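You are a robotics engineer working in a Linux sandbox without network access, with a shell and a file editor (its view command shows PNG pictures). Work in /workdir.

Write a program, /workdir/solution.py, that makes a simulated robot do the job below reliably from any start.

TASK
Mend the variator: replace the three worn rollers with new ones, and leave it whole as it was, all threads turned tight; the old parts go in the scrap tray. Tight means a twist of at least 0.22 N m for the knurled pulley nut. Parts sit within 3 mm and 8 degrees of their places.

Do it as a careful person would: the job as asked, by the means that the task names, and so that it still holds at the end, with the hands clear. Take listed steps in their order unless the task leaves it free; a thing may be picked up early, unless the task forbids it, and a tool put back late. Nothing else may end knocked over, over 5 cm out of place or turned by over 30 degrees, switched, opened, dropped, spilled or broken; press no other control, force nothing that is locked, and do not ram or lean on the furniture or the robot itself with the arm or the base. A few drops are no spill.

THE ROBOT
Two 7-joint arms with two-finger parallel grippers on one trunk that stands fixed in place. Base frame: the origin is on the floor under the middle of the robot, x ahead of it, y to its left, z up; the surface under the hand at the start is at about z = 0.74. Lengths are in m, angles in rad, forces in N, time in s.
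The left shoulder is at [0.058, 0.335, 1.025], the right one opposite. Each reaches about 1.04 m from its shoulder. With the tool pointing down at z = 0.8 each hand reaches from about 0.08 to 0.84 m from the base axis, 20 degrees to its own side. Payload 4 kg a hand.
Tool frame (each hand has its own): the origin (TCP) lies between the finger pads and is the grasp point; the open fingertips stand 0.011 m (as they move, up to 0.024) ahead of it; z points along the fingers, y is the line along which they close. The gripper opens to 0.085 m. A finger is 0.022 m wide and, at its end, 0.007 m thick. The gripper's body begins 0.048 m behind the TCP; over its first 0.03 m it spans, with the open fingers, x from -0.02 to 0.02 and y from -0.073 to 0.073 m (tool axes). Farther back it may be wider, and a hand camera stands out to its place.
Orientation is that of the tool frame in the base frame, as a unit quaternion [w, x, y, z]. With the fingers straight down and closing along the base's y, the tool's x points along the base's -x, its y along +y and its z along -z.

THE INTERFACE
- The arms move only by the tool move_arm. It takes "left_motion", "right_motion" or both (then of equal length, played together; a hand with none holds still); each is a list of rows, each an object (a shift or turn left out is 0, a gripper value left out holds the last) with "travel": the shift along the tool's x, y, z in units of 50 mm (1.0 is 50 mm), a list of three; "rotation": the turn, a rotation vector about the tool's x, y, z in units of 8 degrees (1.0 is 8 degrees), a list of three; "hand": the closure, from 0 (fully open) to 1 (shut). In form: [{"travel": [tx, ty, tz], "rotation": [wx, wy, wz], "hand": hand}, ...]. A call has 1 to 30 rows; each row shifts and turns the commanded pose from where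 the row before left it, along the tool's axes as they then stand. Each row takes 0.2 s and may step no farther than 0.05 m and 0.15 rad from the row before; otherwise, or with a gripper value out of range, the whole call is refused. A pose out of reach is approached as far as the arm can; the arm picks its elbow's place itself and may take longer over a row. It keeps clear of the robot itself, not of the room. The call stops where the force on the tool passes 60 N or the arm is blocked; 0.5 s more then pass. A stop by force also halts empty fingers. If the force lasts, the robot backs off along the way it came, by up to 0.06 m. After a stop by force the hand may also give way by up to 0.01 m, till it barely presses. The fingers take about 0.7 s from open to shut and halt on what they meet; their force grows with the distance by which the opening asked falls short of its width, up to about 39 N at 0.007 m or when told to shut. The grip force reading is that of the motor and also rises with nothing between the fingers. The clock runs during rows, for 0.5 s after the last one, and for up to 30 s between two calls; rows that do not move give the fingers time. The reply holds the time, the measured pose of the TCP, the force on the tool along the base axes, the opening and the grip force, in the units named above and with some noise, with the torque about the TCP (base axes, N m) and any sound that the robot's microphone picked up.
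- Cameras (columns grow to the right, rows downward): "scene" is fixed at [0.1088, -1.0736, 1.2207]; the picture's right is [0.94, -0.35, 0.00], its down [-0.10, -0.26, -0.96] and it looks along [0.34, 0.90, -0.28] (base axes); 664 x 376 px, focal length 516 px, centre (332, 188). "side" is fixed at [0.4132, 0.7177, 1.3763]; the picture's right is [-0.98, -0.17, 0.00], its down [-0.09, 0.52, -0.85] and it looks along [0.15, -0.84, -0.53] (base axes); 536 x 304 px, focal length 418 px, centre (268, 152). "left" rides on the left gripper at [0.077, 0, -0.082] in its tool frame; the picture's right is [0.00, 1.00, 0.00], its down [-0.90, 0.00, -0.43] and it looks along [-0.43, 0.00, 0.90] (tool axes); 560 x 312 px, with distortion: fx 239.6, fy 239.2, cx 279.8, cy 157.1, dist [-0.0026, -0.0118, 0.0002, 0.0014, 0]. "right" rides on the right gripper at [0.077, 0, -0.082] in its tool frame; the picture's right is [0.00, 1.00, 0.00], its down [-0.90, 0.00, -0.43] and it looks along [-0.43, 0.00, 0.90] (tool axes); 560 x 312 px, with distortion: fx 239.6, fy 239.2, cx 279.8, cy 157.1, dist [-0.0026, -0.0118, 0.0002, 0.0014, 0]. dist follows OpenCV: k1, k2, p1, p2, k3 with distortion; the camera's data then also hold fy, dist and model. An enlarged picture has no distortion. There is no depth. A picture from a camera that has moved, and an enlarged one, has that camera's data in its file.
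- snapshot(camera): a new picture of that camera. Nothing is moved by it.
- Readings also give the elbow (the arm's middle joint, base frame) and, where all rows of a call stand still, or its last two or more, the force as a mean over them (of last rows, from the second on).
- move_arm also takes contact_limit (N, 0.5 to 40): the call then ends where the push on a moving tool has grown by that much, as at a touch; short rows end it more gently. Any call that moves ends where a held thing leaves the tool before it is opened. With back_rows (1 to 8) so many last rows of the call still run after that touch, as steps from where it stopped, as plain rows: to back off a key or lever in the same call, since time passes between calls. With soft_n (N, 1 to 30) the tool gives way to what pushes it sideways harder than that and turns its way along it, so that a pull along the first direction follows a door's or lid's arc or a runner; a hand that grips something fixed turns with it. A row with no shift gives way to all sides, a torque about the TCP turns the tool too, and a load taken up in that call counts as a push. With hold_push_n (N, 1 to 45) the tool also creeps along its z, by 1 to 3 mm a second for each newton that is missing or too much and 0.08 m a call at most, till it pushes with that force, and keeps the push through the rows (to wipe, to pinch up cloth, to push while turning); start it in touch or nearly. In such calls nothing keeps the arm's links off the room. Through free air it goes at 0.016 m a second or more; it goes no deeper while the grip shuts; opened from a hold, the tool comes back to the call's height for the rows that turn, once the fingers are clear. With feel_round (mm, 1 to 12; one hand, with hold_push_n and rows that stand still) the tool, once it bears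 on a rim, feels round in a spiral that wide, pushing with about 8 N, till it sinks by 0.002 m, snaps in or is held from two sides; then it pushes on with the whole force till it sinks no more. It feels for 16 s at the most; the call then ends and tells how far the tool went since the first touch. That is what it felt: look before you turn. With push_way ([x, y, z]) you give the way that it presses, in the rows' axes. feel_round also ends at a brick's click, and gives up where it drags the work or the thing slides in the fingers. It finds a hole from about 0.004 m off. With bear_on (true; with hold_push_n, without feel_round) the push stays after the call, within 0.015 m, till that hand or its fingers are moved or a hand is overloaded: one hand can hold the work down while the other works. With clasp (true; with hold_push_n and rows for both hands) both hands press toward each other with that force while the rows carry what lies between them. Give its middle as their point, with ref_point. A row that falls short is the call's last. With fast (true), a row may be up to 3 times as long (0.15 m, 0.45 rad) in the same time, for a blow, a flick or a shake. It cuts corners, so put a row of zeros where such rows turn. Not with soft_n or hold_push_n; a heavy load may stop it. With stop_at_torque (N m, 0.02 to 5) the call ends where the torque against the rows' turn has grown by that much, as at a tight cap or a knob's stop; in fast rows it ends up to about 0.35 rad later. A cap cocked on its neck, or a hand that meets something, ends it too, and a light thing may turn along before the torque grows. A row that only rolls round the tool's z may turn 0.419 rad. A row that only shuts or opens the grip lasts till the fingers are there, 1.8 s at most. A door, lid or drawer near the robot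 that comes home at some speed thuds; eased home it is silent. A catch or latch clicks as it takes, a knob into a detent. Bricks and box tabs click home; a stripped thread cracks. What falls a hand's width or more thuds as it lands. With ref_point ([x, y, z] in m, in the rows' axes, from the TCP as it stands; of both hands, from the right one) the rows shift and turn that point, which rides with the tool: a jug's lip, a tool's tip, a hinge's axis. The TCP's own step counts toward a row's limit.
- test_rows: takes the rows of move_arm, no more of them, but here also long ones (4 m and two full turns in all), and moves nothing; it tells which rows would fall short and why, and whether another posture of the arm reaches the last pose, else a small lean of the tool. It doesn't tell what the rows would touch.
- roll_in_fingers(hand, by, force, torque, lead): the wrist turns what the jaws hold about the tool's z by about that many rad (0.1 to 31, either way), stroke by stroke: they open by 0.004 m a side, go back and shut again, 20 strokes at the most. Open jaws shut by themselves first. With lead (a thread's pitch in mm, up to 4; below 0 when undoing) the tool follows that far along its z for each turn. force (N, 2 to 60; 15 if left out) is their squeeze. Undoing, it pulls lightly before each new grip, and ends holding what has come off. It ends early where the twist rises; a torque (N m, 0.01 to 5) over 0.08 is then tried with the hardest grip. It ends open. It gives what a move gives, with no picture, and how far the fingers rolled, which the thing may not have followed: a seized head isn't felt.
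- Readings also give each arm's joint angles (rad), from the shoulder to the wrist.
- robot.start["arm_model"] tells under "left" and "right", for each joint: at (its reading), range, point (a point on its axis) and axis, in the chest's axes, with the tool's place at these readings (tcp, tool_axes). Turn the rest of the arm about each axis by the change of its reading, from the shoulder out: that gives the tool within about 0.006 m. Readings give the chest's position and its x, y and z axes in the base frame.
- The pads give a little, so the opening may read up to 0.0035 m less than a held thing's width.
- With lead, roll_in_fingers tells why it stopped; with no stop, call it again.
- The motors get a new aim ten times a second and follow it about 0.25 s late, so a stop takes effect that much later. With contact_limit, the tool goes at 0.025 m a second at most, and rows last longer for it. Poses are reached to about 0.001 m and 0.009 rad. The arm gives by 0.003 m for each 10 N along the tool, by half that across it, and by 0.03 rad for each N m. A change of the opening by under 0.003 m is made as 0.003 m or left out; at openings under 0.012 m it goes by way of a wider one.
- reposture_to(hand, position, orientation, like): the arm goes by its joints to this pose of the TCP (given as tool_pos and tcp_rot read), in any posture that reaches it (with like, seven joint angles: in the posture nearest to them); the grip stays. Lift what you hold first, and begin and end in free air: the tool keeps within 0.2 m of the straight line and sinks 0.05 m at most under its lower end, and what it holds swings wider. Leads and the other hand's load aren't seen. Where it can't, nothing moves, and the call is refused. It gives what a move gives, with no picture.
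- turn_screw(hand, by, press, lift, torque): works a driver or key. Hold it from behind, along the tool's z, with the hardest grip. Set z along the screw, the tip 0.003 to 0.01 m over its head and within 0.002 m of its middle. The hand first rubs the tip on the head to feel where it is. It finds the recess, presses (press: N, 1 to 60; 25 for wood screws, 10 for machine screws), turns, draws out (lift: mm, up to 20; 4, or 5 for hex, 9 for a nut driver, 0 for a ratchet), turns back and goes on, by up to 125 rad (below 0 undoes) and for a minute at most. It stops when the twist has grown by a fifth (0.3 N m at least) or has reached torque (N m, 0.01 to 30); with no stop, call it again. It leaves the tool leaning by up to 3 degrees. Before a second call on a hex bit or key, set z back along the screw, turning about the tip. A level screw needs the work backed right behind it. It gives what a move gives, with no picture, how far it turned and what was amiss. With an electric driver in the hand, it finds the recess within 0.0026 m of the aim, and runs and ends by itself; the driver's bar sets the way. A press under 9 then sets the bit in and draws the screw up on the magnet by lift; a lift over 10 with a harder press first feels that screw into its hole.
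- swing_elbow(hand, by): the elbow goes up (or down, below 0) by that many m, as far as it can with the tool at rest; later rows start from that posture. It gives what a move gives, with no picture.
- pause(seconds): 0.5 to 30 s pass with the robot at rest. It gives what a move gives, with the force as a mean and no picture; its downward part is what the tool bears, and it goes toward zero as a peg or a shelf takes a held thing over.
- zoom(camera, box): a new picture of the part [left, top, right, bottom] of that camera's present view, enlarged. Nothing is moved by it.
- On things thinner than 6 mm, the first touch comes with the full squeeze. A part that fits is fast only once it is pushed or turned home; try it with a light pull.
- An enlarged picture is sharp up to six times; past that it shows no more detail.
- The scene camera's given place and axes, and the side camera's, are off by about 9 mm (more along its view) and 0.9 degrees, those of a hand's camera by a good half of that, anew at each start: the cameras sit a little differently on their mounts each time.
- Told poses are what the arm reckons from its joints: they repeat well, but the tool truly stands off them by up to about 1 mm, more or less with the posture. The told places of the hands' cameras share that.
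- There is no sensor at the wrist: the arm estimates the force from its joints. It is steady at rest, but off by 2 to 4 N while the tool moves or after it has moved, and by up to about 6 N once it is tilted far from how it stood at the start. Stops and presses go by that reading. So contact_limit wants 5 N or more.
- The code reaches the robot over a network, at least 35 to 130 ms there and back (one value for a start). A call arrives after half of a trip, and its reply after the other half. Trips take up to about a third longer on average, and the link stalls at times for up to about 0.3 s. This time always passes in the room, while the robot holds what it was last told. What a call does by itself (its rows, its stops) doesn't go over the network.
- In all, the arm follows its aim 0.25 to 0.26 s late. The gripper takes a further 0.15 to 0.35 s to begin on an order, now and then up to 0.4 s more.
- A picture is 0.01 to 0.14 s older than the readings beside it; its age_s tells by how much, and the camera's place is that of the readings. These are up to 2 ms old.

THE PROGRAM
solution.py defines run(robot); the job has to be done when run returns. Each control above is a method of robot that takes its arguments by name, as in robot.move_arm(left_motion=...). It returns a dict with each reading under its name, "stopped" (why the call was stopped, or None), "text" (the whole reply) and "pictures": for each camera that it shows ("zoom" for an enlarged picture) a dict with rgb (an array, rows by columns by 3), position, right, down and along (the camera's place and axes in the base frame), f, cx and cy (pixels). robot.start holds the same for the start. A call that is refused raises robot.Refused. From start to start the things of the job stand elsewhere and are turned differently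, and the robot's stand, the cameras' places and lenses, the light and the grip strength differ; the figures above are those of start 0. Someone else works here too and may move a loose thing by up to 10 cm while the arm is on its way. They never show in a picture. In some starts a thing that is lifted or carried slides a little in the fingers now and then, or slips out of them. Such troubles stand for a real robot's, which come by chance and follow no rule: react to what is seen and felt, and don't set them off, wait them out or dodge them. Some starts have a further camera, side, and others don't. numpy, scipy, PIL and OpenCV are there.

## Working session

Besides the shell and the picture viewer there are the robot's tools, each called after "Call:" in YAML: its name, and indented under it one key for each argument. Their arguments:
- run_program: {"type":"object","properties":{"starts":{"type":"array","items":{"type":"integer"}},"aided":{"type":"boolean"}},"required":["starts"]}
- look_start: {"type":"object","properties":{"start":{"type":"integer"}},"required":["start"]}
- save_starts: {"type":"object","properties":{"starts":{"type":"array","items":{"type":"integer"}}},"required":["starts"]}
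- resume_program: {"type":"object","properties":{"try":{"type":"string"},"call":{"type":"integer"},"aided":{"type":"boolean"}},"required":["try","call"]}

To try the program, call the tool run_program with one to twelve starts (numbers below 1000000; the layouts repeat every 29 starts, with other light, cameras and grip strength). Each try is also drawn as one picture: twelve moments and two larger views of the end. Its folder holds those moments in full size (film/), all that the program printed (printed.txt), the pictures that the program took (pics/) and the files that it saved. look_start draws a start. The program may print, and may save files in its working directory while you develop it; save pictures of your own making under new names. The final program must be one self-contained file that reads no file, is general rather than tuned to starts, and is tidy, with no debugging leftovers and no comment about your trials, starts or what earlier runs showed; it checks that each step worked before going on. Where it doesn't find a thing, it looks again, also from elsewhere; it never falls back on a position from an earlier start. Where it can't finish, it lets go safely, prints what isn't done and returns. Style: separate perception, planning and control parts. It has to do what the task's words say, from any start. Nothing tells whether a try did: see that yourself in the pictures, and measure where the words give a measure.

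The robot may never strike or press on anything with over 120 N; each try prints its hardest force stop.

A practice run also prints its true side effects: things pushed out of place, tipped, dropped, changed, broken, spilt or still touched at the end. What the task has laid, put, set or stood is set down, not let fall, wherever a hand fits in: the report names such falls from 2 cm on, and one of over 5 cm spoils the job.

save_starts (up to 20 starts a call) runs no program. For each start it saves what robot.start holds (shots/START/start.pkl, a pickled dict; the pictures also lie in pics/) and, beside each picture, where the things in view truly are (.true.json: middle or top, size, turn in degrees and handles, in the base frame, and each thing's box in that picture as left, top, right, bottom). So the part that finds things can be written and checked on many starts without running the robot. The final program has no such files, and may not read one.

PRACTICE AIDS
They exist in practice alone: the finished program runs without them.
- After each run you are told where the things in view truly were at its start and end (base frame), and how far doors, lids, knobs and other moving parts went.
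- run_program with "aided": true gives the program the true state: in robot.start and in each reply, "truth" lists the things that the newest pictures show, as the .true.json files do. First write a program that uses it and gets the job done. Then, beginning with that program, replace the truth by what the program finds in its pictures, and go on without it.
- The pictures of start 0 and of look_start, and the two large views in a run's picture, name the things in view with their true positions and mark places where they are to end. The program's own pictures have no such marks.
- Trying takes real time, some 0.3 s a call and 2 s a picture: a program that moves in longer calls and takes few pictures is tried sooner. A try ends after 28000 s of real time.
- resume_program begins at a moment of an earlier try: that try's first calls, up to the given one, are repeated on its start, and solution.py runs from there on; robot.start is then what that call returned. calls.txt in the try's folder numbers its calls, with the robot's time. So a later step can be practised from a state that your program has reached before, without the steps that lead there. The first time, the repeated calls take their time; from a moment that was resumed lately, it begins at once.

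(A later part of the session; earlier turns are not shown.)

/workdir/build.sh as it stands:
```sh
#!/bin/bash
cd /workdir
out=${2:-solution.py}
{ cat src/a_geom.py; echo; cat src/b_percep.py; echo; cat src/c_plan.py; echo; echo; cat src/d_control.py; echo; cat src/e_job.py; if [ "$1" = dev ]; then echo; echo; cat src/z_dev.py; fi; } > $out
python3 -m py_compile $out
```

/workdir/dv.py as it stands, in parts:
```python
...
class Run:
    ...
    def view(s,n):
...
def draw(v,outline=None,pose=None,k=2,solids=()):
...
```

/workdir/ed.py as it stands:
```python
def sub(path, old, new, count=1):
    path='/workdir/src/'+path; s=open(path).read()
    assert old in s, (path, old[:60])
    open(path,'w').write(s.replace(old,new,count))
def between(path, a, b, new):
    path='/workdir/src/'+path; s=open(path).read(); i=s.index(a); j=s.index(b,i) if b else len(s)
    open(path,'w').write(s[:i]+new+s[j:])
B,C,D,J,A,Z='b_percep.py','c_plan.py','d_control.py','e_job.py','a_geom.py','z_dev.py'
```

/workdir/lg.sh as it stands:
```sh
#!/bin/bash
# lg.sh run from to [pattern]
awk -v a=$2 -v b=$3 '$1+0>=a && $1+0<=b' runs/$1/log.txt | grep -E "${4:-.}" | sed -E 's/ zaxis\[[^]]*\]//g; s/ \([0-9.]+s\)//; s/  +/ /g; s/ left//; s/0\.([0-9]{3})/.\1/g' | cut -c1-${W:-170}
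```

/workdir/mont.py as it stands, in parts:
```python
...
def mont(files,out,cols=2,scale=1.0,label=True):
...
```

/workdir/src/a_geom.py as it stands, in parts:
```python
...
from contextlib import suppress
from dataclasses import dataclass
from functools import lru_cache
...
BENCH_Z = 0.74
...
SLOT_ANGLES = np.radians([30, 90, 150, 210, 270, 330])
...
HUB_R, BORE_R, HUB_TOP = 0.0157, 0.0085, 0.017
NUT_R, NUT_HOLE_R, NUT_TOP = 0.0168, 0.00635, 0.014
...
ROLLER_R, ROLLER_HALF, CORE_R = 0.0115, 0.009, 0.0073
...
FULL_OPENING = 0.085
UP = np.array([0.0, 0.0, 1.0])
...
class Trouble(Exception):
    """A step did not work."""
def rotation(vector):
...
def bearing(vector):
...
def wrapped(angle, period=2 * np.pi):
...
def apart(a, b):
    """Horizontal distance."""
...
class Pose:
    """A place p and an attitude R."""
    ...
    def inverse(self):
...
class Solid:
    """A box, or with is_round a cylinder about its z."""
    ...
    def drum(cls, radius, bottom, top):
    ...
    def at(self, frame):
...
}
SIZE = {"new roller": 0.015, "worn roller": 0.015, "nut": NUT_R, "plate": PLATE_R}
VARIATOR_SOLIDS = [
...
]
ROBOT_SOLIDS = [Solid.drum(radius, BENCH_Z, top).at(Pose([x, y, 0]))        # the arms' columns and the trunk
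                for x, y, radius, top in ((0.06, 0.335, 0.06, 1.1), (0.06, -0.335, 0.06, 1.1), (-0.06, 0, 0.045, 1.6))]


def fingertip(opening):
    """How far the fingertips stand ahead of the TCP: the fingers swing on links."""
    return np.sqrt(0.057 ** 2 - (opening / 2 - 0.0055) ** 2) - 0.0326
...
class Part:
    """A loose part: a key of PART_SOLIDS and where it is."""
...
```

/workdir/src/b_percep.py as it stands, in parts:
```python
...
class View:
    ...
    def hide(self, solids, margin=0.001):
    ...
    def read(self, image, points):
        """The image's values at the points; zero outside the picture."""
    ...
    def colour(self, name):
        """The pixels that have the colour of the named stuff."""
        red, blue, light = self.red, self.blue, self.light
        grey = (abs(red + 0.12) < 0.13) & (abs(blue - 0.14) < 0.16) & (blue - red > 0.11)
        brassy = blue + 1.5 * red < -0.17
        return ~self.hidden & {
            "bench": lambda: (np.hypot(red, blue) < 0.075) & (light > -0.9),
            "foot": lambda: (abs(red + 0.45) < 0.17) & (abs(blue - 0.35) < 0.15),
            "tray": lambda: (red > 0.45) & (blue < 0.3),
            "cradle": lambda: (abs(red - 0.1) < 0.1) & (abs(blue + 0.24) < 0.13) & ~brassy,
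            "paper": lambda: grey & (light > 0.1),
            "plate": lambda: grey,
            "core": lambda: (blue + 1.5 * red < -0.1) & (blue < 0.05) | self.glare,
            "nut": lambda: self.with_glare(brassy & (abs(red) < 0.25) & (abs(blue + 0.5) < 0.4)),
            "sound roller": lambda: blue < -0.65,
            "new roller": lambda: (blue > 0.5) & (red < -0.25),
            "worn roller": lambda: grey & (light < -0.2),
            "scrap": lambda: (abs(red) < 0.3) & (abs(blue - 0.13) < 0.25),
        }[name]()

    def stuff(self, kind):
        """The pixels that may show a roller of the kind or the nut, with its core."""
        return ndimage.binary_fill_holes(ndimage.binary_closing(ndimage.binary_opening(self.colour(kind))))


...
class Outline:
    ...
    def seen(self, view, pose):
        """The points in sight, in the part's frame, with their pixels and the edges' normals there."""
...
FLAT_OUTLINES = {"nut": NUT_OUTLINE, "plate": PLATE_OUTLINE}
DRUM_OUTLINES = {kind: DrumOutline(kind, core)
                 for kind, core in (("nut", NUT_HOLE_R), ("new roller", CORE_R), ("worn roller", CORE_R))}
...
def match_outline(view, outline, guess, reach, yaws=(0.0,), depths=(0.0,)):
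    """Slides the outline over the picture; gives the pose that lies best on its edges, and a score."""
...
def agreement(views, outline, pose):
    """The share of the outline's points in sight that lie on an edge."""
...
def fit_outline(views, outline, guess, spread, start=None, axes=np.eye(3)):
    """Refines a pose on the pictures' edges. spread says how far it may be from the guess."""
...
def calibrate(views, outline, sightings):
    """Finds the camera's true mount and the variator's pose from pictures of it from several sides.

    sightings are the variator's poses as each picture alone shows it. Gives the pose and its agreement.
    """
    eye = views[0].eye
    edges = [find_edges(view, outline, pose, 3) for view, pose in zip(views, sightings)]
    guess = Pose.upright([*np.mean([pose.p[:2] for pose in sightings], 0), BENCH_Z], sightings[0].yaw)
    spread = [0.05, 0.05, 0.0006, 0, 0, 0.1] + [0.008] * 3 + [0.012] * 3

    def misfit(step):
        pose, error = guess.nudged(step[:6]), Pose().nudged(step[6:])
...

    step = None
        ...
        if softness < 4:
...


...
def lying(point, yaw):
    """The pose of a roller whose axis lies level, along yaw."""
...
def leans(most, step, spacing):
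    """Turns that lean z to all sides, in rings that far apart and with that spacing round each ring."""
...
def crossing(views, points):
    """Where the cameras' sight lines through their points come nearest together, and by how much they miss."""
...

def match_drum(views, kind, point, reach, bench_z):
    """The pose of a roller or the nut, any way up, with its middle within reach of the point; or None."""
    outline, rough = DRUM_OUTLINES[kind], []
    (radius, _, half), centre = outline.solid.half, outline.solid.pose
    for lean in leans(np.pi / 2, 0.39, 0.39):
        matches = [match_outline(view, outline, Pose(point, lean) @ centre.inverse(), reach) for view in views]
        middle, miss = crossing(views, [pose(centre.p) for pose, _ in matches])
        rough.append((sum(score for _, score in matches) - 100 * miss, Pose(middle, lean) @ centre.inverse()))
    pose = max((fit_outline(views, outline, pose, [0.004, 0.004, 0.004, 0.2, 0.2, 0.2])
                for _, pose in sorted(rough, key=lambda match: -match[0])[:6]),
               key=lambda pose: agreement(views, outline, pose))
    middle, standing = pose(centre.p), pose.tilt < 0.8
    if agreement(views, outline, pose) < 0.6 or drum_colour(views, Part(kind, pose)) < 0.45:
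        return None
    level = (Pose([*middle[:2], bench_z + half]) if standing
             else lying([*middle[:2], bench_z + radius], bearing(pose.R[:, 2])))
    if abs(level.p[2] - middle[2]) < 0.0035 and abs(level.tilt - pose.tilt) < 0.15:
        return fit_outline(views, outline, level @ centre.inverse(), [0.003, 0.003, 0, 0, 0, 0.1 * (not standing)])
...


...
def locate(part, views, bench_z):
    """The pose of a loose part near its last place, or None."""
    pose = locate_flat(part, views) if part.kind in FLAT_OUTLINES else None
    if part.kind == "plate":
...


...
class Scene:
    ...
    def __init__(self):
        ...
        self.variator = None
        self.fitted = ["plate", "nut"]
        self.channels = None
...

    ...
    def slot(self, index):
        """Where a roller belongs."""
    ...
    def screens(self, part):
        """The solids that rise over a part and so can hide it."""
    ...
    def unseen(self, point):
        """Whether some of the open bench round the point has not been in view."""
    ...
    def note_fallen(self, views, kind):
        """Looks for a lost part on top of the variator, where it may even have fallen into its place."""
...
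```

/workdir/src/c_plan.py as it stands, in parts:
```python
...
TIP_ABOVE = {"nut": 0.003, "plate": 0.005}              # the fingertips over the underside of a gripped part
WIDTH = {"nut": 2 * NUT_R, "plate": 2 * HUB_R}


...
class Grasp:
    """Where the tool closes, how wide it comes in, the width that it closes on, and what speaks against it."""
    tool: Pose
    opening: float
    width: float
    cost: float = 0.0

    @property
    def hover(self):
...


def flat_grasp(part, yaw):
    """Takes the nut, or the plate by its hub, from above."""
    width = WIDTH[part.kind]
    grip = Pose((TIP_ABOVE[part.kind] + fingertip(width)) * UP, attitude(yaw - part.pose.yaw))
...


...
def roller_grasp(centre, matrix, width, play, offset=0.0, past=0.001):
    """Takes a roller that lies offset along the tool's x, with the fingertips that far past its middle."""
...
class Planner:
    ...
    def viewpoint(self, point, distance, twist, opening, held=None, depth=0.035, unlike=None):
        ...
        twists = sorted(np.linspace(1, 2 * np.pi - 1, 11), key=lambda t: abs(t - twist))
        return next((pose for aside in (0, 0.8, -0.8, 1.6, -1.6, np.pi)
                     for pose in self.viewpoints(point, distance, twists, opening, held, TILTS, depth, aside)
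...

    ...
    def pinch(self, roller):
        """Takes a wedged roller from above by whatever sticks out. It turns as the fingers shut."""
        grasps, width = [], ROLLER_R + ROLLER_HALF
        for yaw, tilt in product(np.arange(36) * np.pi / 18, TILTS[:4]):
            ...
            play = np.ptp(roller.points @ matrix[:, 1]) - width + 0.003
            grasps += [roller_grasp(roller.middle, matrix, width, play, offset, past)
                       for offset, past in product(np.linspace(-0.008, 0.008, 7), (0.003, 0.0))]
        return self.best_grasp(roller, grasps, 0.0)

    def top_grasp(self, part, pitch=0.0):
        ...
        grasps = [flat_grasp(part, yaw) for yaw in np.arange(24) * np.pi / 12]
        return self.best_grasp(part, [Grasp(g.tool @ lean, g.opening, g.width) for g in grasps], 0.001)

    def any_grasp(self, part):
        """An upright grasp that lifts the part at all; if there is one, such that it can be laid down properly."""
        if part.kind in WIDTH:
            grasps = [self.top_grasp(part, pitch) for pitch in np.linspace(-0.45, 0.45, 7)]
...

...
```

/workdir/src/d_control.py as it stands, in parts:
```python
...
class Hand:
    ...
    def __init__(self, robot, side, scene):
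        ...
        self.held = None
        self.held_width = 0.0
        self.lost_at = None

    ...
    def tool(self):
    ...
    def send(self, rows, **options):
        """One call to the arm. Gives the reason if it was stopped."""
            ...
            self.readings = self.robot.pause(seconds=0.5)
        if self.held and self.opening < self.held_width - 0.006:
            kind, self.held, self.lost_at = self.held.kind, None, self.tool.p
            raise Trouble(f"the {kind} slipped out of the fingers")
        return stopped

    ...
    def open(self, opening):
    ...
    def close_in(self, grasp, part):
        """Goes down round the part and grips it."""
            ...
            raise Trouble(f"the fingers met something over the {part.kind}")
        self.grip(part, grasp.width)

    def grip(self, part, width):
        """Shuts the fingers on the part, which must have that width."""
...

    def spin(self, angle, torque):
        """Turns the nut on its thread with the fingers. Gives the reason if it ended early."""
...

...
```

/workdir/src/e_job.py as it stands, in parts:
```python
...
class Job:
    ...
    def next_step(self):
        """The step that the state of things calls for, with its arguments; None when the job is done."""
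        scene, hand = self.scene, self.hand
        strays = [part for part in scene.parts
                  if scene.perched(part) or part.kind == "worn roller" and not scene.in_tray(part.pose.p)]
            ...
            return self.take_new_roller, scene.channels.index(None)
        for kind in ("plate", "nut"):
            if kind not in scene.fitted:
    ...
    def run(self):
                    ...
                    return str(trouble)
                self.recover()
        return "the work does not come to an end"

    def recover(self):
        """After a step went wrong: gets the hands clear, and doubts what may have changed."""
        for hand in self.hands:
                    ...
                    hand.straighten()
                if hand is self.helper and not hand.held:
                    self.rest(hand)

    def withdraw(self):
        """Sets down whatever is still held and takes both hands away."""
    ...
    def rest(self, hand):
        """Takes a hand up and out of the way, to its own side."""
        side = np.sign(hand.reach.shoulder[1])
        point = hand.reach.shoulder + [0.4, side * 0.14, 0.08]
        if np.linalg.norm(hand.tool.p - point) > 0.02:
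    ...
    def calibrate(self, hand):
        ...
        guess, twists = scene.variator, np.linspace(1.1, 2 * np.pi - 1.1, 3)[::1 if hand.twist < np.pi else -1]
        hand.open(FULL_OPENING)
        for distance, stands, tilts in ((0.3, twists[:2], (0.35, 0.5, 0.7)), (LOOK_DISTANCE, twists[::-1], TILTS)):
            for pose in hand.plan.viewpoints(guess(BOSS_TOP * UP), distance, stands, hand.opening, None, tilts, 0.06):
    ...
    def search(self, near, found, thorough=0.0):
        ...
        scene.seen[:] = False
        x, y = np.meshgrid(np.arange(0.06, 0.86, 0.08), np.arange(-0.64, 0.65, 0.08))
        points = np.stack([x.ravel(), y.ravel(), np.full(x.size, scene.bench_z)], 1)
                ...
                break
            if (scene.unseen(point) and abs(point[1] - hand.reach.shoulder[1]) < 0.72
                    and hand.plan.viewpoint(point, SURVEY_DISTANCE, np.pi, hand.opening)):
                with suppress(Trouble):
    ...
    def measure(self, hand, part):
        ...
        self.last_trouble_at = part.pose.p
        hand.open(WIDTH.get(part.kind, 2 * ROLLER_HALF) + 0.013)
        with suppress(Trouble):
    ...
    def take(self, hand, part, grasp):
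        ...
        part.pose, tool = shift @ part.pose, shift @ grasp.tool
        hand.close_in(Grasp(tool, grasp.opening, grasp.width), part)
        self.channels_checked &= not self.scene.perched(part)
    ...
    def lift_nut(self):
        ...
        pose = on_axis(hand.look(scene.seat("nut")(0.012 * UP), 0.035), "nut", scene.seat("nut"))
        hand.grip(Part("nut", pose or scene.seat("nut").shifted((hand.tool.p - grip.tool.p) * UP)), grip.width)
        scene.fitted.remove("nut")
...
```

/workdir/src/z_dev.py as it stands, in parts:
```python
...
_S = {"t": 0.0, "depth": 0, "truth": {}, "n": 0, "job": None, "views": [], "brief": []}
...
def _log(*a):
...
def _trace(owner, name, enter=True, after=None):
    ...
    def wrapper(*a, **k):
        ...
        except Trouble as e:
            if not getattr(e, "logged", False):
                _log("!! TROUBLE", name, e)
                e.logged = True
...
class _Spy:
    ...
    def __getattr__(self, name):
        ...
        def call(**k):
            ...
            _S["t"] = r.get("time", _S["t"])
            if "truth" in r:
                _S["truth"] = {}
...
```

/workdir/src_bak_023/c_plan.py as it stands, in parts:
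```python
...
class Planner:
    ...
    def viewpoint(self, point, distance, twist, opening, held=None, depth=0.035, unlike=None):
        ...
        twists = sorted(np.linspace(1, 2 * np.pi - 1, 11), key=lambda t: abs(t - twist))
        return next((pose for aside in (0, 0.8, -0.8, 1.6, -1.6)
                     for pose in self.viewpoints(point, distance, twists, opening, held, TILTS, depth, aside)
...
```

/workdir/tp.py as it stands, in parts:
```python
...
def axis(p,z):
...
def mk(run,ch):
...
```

```bash
cd /workdir && for s in 21 27; do grep -E "sight_variator|  calibrate \[" runs/024_start$s/log.txt | sed -E 's/  +/ /g; s/ \([0-9.]+s\)//; s/0\.([0-9]{3})/.\1/g; s/zaxis\[[^]]*\]//g; s/\[P.*\] ->/->/' | tail -12 | cut -c1-200; done; W=200 ./lg.sh 024_start9 505 523 | head -30;  W=200 ./lg.sh 024_start9 560 783 ">>|TROUBLE" | head
```

```text
 425.0 #151 sight_variator V151 P(.6597,.1606,.7398|y-0.2) -> P(.6484,.1556,.7502|y0.1 ) agree 0.82
 429.5 #153 sight_variator V153 P(.6484,.1556,.7400|y0.1) -> P(.6576,.1658,.7547|y-179.8 ) agree 0.91
 434.1 #155 sight_variator V155 P(.6576,.1658,.7400|y-179.8) -> P(.6625,.1533,.7540|y179.9 ) agree 0.87
 438.6 #157 sight_variator V157 P(.6625,.1533,.7400|y179.9) -> P(.6597,.1664,.7553|y-179.8 ) agree 0.89
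 443.1 #159 sight_variator V159 P(.6597,.1664,.7400|y-179.8) -> P(.6499,.1564,.7520|y-179.9 ) agree 0.84
 443.1 #159 calibrate [V151, V153, V155, V157, V159] -> [P(.6441,.1589,.7398|y0.0), .2834] eye [ -4.5516 -12.6956 5.2641] [-.007 .007 .003] TRUE err_mm [ 1.1 -153.1 90.8] yaw -84.0 tilt 0
 464.7 #169 sight_variator V169 P(.6597,.1606,.7398|y-0.2) -> P(.6445,.1587,.7390|y-0.0 ) agree 0.80
 468.9 #171 sight_variator V171 P(.6445,.1587,.7400|y-0.0) -> P(.6640,.1734,.7480|y-179.9 ) agree 0.91
 473.6 #173 sight_variator V173 P(.6640,.1734,.7400|y-179.9) -> P(.6689,.1484,.7443|y0.0 ) agree 0.86
 477.9 #175 sight_variator V175 P(.6689,.1484,.7400|y0.0) -> P(.6642,.1734,.7481|y0.0 ) agree 0.89
 482.2 #177 sight_variator V177 P(.6642,.1734,.7400|y0.0) -> P(.6443,.1585,.7409|y-0.0 ) agree 0.85
 482.2 #177 calibrate [V169, V171, V173, V175, V177] -> [P(.6597,.1603,.7405|y0.2), .8137] eye [ 2.1816 -2.2015 14.3157] [-.0072 .009 .0016] TRUE err_mm [ 16.7 -151.7 91.5] yaw -84.0 tilt 0
 556.1 #213 sight_variator V213 P(.6592,.1596,.7394|y0.2) -> P(.6447,.1600,.7398|y179.9 ) agree 0.82
 560.5 #215 sight_variator V215 P(.6447,.1600,.7400|y179.9) -> P(.6648,.1715,.7478|y-0.0 ) agree 0.89
 565.1 #217 sight_variator V217 P(.6648,.1715,.7400|y-0.0) -> P(.6671,.1476,.7440|y-0.0 ) agree 0.87
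 569.4 #219 sight_variator V219 P(.6671,.1476,.7400|y-0.0) -> P(.6649,.1714,.7485|y-0.1 ) agree 0.89
 573.9 #221 sight_variator V221 P(.6649,.1714,.7400|y-0.1) -> P(.6450,.1598,.7414|y-0.0 ) agree 0.81
 573.9 #221 calibrate [V213, V215, V217, V219, V221] -> [P(.6438,.1637,.7395|y179.2), .2618] eye [ -3.2106 -14.3686 -11.86 ] [-.0034 -.0064 .009 ] TRUE err_mm [ -3.2 -148.3 90.5] yaw -83.0 tilt 0
 594.4 #231 sight_variator V231 P(.6592,.1596,.7394|y0.2) -> P(.6440,.1635,.7395|y179.3 ) agree 0.84
 598.8 #233 sight_variator V233 P(.6440,.1635,.7400|y179.3) -> P(.6680,.1707,.7477|y-0.6 ) agree 0.91
 603.3 #235 sight_variator V235 P(.6680,.1707,.7400|y-0.6) -> P(.6644,.1451,.7416|y179.4 ) agree 0.87
 607.7 #237 sight_variator V237 P(.6644,.1451,.7400|y179.4) -> P(.6687,.1710,.7479|y-0.6 ) agree 0.87
 612.0 #239 sight_variator V239 P(.6687,.1710,.7400|y-0.6) -> P(.6438,.1641,.7407|y179.3 ) agree 0.81
 612.0 #239 calibrate [V231, V233, V235, V237, V239] -> [P(.6597,.1600,.7397|y180.0), .8000] eye [-1.694 -.8407 -1.8246] [-.0001 -.0011 -.0007] TRUE err_mm [ 12.7 -152. 90.7] yaw -83.0 tilt 0
 508.5 #184 travel P(.0717,-.1713,.9773|y7.9) at P(.0717,-.1719,.9759|y7.5) tw5.37/4.81 o.0300 F[-0.1, -0.6, 0.5]
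 508.5 #185 note V185 [worn roller] tray P(.6448,-.1692,.7401|y79.2) leaflet [.758 .0564 .7401] new[ .685 -.027] new[.716 .115] new[ .425 -.065] nut[.596 .216] pla[.436 .056] wor[ .652 -.146]
 508.5 #185 inspect [0.3 0.48 .7401] .3400
 514.1 #186 travel P(.2899,.4861,.9870|y153.8) at P(.2875,.4872,.9866|y153.9) tw5.22/5.24 o.0300 F[0.6, -0.1, 1.1]
 514.1 #187 note V187 [worn roller] tray P(.6448,-.1692,.7401|y79.2) leaflet [.758 .0564 .7401] new[ .685 -.027] new[.716 .115] new[ .425 -.065] nut[.596 .216] pla[.436 .056] wor[ .652 -.146]
 514.1 #187 inspect [0.78 0.56 .7401] .3400
 517.7 #188 travel P(.7389,.5581,.9839|y139.8) at P(.7388,.5588,.9833|y139.9) tw5.27/5.27 o.0300 F[-0.4, 0.4, 1.7]
 517.7 #189 note V189 [worn roller] tray P(.6448,-.1692,.7401|y79.2) leaflet [.758 .0564 .7401] new[ .685 -.027] new[.716 .115] new[ .425 -.065] nut[.596 .216] pla[.436 .056] wor[ .652 -.146]
 517.7 #189 inspect [0.14 0.4 .7401] .3400
 522.9 #190 travel P(.1343,.2402,.9286|y30.5) at P(.1346,.2407,.9276|y30.4) tw5.63/5.34 o.0300 F[-1.0, 2.0, 1.8]
 522.9 #191 note V191 [worn roller] tray P(.6448,-.1692,.7401|y79.2) leaflet [.758 .0564 .7401] new[ .685 -.027] new[.716 .115] new[ .425 -.065] nut[.596 .216] pla[.436 .056] wor[ .652 -.146]
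 522.9 #191 inspect [0.22 0.56 .7401] .3400
 522.9 #191 !! TROUBLE travel there is no clear way for the hand
 522.9 #191 inspect [0.14 0.56 .7401] .3400
 522.9 #191 !! TROUBLE travel there is no clear way for the hand
 522.9 #191 inspect [0.22 0.64 .7401] .3400
 522.9 #191 !! TROUBLE travel there is no clear way for the hand
 522.9 #191 inspect [0.06 0.56 .7401] .3400
 522.9 #191 !! TROUBLE travel there is no clear way for the hand
 522.9 #191 inspect [0.14 0.64 .7401] .3400
 522.9 #191 !! TROUBLE travel there is no clear way for the hand
 522.9 #191 inspect [0.06 0.64 .7401] .3400
 522.9 #191 !! TROUBLE travel there is no clear way for the hand
 522.9 #191 search -> False 
 522.9 #191 !! TROUBLE find_missing a worn roller cannot be found
 522.9 #191 recover 
 522.9 #191 straighten at P(.1346,.2407,.9276|y30.4) tw5.63/5.34 o.0300 F[-1.0, 2.0, 1.8]
 522.9 #191 straighten right at P(.4573,-.4753,1.1047|y91.8) tw4.91/5.08 o.0852 F[1.9, -1.3, 0.0]
 522.9 #191 rest right
 522.9 #191 find_missing 
 594.4 #227 !! TROUBLE travel there is no clear way for the hand
 594.4 #227 !! TROUBLE travel there is no clear way for the hand
 594.4 #227 !! TROUBLE travel there is no clear way for the hand
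 594.4 #227 !! TROUBLE travel there is no clear way for the hand
 594.4 #227 !! TROUBLE travel there is no clear way for the hand
 594.4 #227 !! TROUBLE travel there is no clear way for the hand
 594.4 #227 !! TROUBLE find_missing a worn roller cannot be found
 666.9 #263 !! TROUBLE find_missing a worn roller cannot be found
 713.4 #292 !! TROUBLE measure the worn roller is not where it was
 716.5 #295 !! TROUBLE measure the worn roller is not where it was
```

```bash
cd /workdir && cat > e_.py <<'E'
from ed import *
sub(A,'''ROBOT_SOLIDS = [Solid.drum(radius, BENCH_Z, top).at(Pose([x, y, 0]))        # the arms' columns and the trunk
                for x, y, radius, top in ((0.06, 0.335, 0.06, 1.1), (0.06, -0.335, 0.06, 1.1), (-0.06, 0, 0.045, 1.6))]
''','''ROBOT_SOLIDS = [
    Solid.drum(0.045, BENCH_Z, 1.6).at(Pose([-0.06, 0, 0])),
    *[solid.at(Pose([0.06, y, 0])) for y in (-0.335, 0.335)
      for solid in (Solid.drum(0.06, BENCH_Z, 0.9), Solid.drum(0.075, 0.9, 1.15))],
]
''')
sub(A,'''SIZE = {"new roller"''','''WIDTH = {"new roller": 2 * ROLLER_HALF, "worn roller": 2 * ROLLER_HALF, "nut": 2 * NUT_R, "plate": 2 * HUB_R}
SIZE = {"new roller"''')
sub(A,'''WIDTH = {"new roller"''','''FLAT_KINDS = ("plate", "nut")
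WIDTH = {"new roller"''')
sub(C,'''WIDTH = {"nut": 2 * NUT_R, "plate": 2 * HUB_R}
''','')
for f in (B,C,D,J):
    p='/workdir/src/'+f; s=open(p).read()
    s=s.replace('kind in WIDTH','kind in FLAT_KINDS').replace('kind in FLAT_OUTLINES','kind in FLAT_KINDS').replace('WIDTH.get(part.kind, 2 * ROLLER_HALF)','WIDTH[part.kind]').replace('for kind in ("plate", "nut"):','for kind in FLAT_KINDS:').replace('self.fitted = ["plate", "nut"]','self.fitted = list(FLAT_KINDS)')
    open(p,'w').write(s)
sub(C,"(0, 0.8, -0.8, 1.6, -1.6, np.pi)","(0, 0.8, -0.8, 1.6, -1.6)")
sub(C,'''    """Where the tool closes, how wide it comes in, the width that it closes on, and what speaks against it."""
    tool: Pose
    opening: float
    width: float
    cost: float = 0.0
''','''    """Where the tool closes, how wide it comes in, the width that it closes on, and what speaks against it."""
    tool: Pose
    opening: float
    width: float
    cost: float = 0.0
    leeway: float = 0.005       # how far the width may turn out different
''')
sub(A,"from dataclasses import dataclass","from dataclasses import dataclass, replace")
sub(C,"grasps, width = [], ROLLER_R + ROLLER_HALF","grasps, width = [], 2 * ROLLER_R")
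sub(C,'''            grasps += [roller_grasp(roller.middle, matrix, width, play, offset, past)
''','''            grasps += [replace(roller_grasp(roller.middle, matrix, width, play, offset, past), leeway=0.007)
''')
sub(C,"[Grasp(g.tool @ lean, g.opening, g.width) for g in grasps]","[replace(grasp, tool=grasp.tool @ lean) for grasp in grasps]")
sub(J,"hand.close_in(Grasp(tool, grasp.opening, grasp.width), part)","hand.close_in(replace(grasp, tool=tool), part)")
sub(D,'''        if self.held and self.opening < self.held_width - 0.006:
            kind, self.held, self.lost_at = self.held.kind, None, self.tool.p
            raise''','''        if self.held and self.opening < self.least_width:
            kind, self.lost_at = self.held.kind, self.tool.p
            self.open(WIDTH[kind] + 0.005)
            raise''')
sub(D,"        self.held_width = 0.0\n","        self.least_width = 0.0          # fingers that shut further than this have lost their load\n")
sub(D,"self.grip(part, grasp.width)","self.grip(part, grasp)")
between(D,"    def grip(self","    def spin(",'''    def grip(self, part, grasp):
        """Shuts the fingers on the part, which must have the grasp's width."""
        self.send([{"hand": 1.0}, {}, {}])
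        if abs(self.opening - grasp.width) > grasp.leeway:
            self.open(max(grasp.opening, self.opening + 0.004))
            raise Trouble(f"the fingers missed the {part.kind}")
        self.held = Part(part.kind, self.tool.inverse() @ part.pose)
        self.least_width = 0.7 * min(self.opening, WIDTH[part.kind])

''')
sub(J,"* UP)), grip.width)","* UP)), grip)")
sub(J,"np.arange(0.06, 0.86, 0.08), np.arange(-0.64, 0.65, 0.08)","np.arange(0.22, 0.86, 0.08), np.arange(-0.64, 0.65, 0.08)")
sub(J,'''            if (scene.unseen(point) and abs(point[1] - hand.reach.shoulder[1]) < 0.72
''','''            if (scene.unseen(point) and abs(point[1] - shoulder[1]) < 0.72 and apart(point, shoulder) > 0.28
''')
sub(J,'''        scene, hand = self.scene, self.hand
        scene.seen[:] = False''','''        scene, hand, shoulder = self.scene, self.hand, self.hand.reach.shoulder
        scene.seen[:] = False''')
sub(J,"[0.4, side * 0.14, 0.08]","[0.52, side * 0.21, 0]")
sub(J,"                self.recover()\n","                self.recover(afresh=failures[step[0]] % 3 == 0)\n")
sub(J,'''    def recover(self):
        """After a step went wrong: gets the hands clear, and doubts what may have changed."""''','''    def recover(self, afresh):
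        """After a step went wrong: gets the hands clear, or right away, and doubts what may have changed."""''')
sub(J,'''                if hand is self.helper and not hand.held:
                    self.rest(hand)

    def withdraw''','''                if (afresh or hand is self.helper) and not hand.held:
                    self.rest(hand)

    def withdraw''')
# calibration
sub(B,'''    eye = views[0].eye
    edges =''','''    eye = views[0].eye
    yaw = max(sightings, key=lambda pose: sum(np.cos(pose.yaw - other.yaw) for other in sightings)).yaw
    sightings = [pose @ Pose(R=rotation(round((yaw - pose.yaw) / np.pi * 2) * np.pi / 2 * UP)) for pose in sightings]
    edges =''')
sub(B,"BENCH_Z], sightings[0].yaw)","BENCH_Z], yaw)")
sub(J,"        hand.open(FULL_OPENING)\n","        hand.eye.error = Pose()\n        hand.open(FULL_OPENING)\n")
sub(B,'''        return ndimage.binary_fill_holes(ndimage.binary_closing(ndimage.binary_opening(self.colour(kind))))''','''        mask = self.colour(kind) | self.colour("dark") & (kind == "worn roller")
        return ndimage.binary_fill_holes(ndimage.binary_closing(ndimage.binary_opening(mask)))''')
sub(B,'''            "scrap": lambda''','''            "dark": lambda: (np.hypot(red, blue) < 0.25) & (light < -0.65),
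            "scrap": lambda''')
between(B,"def match_drum(","    middle, standing =",'''def match_drum(views, kind, point, reach, bench_z):
    """The pose of a roller or the nut, any way up, with its middle within reach of the point; or None."""
    outline, poses = DRUM_OUTLINES[kind], []
    (radius, _, half), centre = outline.solid.half, outline.solid.pose
    for span in (reach, 0.005):
        rough = []
        for lean in leans(np.pi / 2, 0.39, 0.39):
            matches = [match_outline(view, outline, Pose(point, lean) @ centre.inverse(), span) for view in views]
            middle, miss = crossing(views, [pose(centre.p) for pose, _ in matches])
            rough.append((sum(score for _, score in matches) - 100 * miss, Pose(middle, lean) @ centre.inverse()))
        poses += [fit_outline(views, outline, pose, [0.004, 0.004, 0.004, 0.2, 0.2, 0.2])
                  for _, pose in sorted(rough, key=lambda match: -match[0])[:6]]
        pose = max(poses, key=lambda pose: agreement(views, outline, pose))
        point = pose(centre.p)
''')
sub(B,'''    middle, standing = pose(centre.p), pose.tilt < 0.8
''','''    standing = pose.tilt < 0.8
''')
sub(B,'''    level = (Pose([*middle[:2], bench_z + half]) if standing
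             else lying([*middle[:2], bench_z + radius], bearing(pose.R[:, 2])))
    if abs(level.p[2] - middle[2]) < 0.0035''','''    level = (Pose([*point[:2], bench_z + half]) if standing
             else lying([*point[:2], bench_z + radius], bearing(pose.R[:, 2])))
    if abs(level.p[2] - point[2]) < 0.0035''')
sub(Z,'''            if not getattr(e, "logged", False):
                _log("!! TROUBLE", name, e)''','''            if not getattr(e, "logged", False):
                _log("!! TROUBLE", name, e, _S.get("shut", "") if name == "grip" else "")''')
sub(Z,'''            if "truth" in r:''','''            if name == "move_arm" and [m for key, m in k.items() if key.endswith("_motion")][0][0].get("hand") == 1.0:
                _S["shut"] = r[[key for key in k if key.endswith("_motion")][0][:-6] + "grip_width"]
            if "truth" in r:''')
E
python3 e_.py; ./build.sh dev; cat cases.py; cat > v_.py <<'E'
from tp import *
R=Run('024_start9'); s=mk('024_start9',None); vs=[R.view(121),R.view(123)]
i=min(range(6),key=lambda i:apart(s.slot(i).p,[.61,.021])); s.channels=['worn roller' if j==i else None for j in range(6)]
s.note_fallen(vs,'worn roller'); print([(p.pose.p) for p in s.parts],s.channels)
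R=Run('024_start23'); s=mk('024_start23',None)
for ns in ((238,240),(249,251)):
  vs=[R.view(n) for n in ns]; part=Part('new roller',axis((.6140,-.0396,.8039),(-.473,-.728,.496)))
  s.channels=['sound roller' if abs(wrapped(s.variator.yaw+SLOT_ANGLES[j]-np.pi/2,2*np.pi/3))<.1 else None for j in range(6)]
  for v in vs: v.hide(s.screens(part))
  p=locate(part,vs,.7388); print(p.p,p.R[:,2])
R=Run('023_start0'); ims=[]
for n in (93,103,109,111,113):
    if n in R.meta: ims.append(draw(R.view(n),k=2))
mont(ims,'m.png',2)
E
python3 v_.py; W=200 ./lg.sh 023_start0 365 385 "plate"
```

```text
# collects (run, views, kind, guess, truth) from the logs
import re, glob, pickle, numpy as np
NAME={"new roller": "blue roller", "worn roller": "worn roller", "nut": "knurled pulley nut", "plate": "ramp plate"}
def cases(pattern, what='locate'):
    out=[]
    for f in sorted(glob.glob('/workdir/runs/'+pattern+'/log.txt')):
        d=f.split('/')[-2]
        for l in open(f):
            m=re.search(r' '+what+r' (new roller|worn roller|nut|plate):P\(([^|]*)\|y([-\d.]+)( zaxis\[[^]]*\])?\) \[?V(\d+)(?:, V(\d+))?',l)
            if m:
                z=np.array(m[4][7:-1].split(),float) if m[4] else np.array([0,0,1.])
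                out.append((d,[int(x) for x in (m[5],m[6]) if x],m[1],np.array(m[2].split(','),float),float(m[3]),z,l))
    return out
def truth(view,kind,p):
    c=view.truth.get(NAME[kind],[])
    return min(c,key=lambda t:np.linalg.norm(np.array(t['centre'])-p)) if c else None
[array([0.622 , 0.0364, 0.8133])] [None, None, None, None, 'worn roller', None]
[ 0.6142 -0.0397  0.8015] [-0.459  -0.7072  0.5378]
[ 0.6145 -0.0393  0.8025] [-0.4425 -0.6957  0.5658]
 367.8 #105 match_plate [V103, V105] [.6667 .0602 .8085] .0250 [-.024 -.012 0. .012 .024] 
 367.8 #105 locate plate:P(.6667,.0602,.8085|y-33.2) [V103, V105] .7394 
 367.8 #105 !! TROUBLE measure the plate is not where it was
 374.3 #109 match_plate [V107, V109] [.6594 .0602 .8134] .0850 [-.045 -0.03 -.015 0. .015 0.03 ] 
 380.8 #111 match_plate [V111] [.6951 .2163 .7394] .0500 [0. .025] 
 380.8 #111 match_plate [V111] [ .3783 -.7656 .7394] .0500 [0. .025] -> P(.4195,-.7609,.7705|y-54.9) agree 0.77 TRUE err_mm [-277.5 -975.9 31. ] yaw -20.0 tilt 180
 380.8 #111 spot_plate V111 mask .7394 -> P(.4195,-.7609,.7705|y-54.9) 
 380.8 #111 note V111 [plate] tray P(.6966,-.1254,.7394|y84.8) leaflet [.8394 .0693 .7394] new[.554 0.08 ] new[ .798 -.013] new[ .414 -0.16 ] pla[ .419 -.761]
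```

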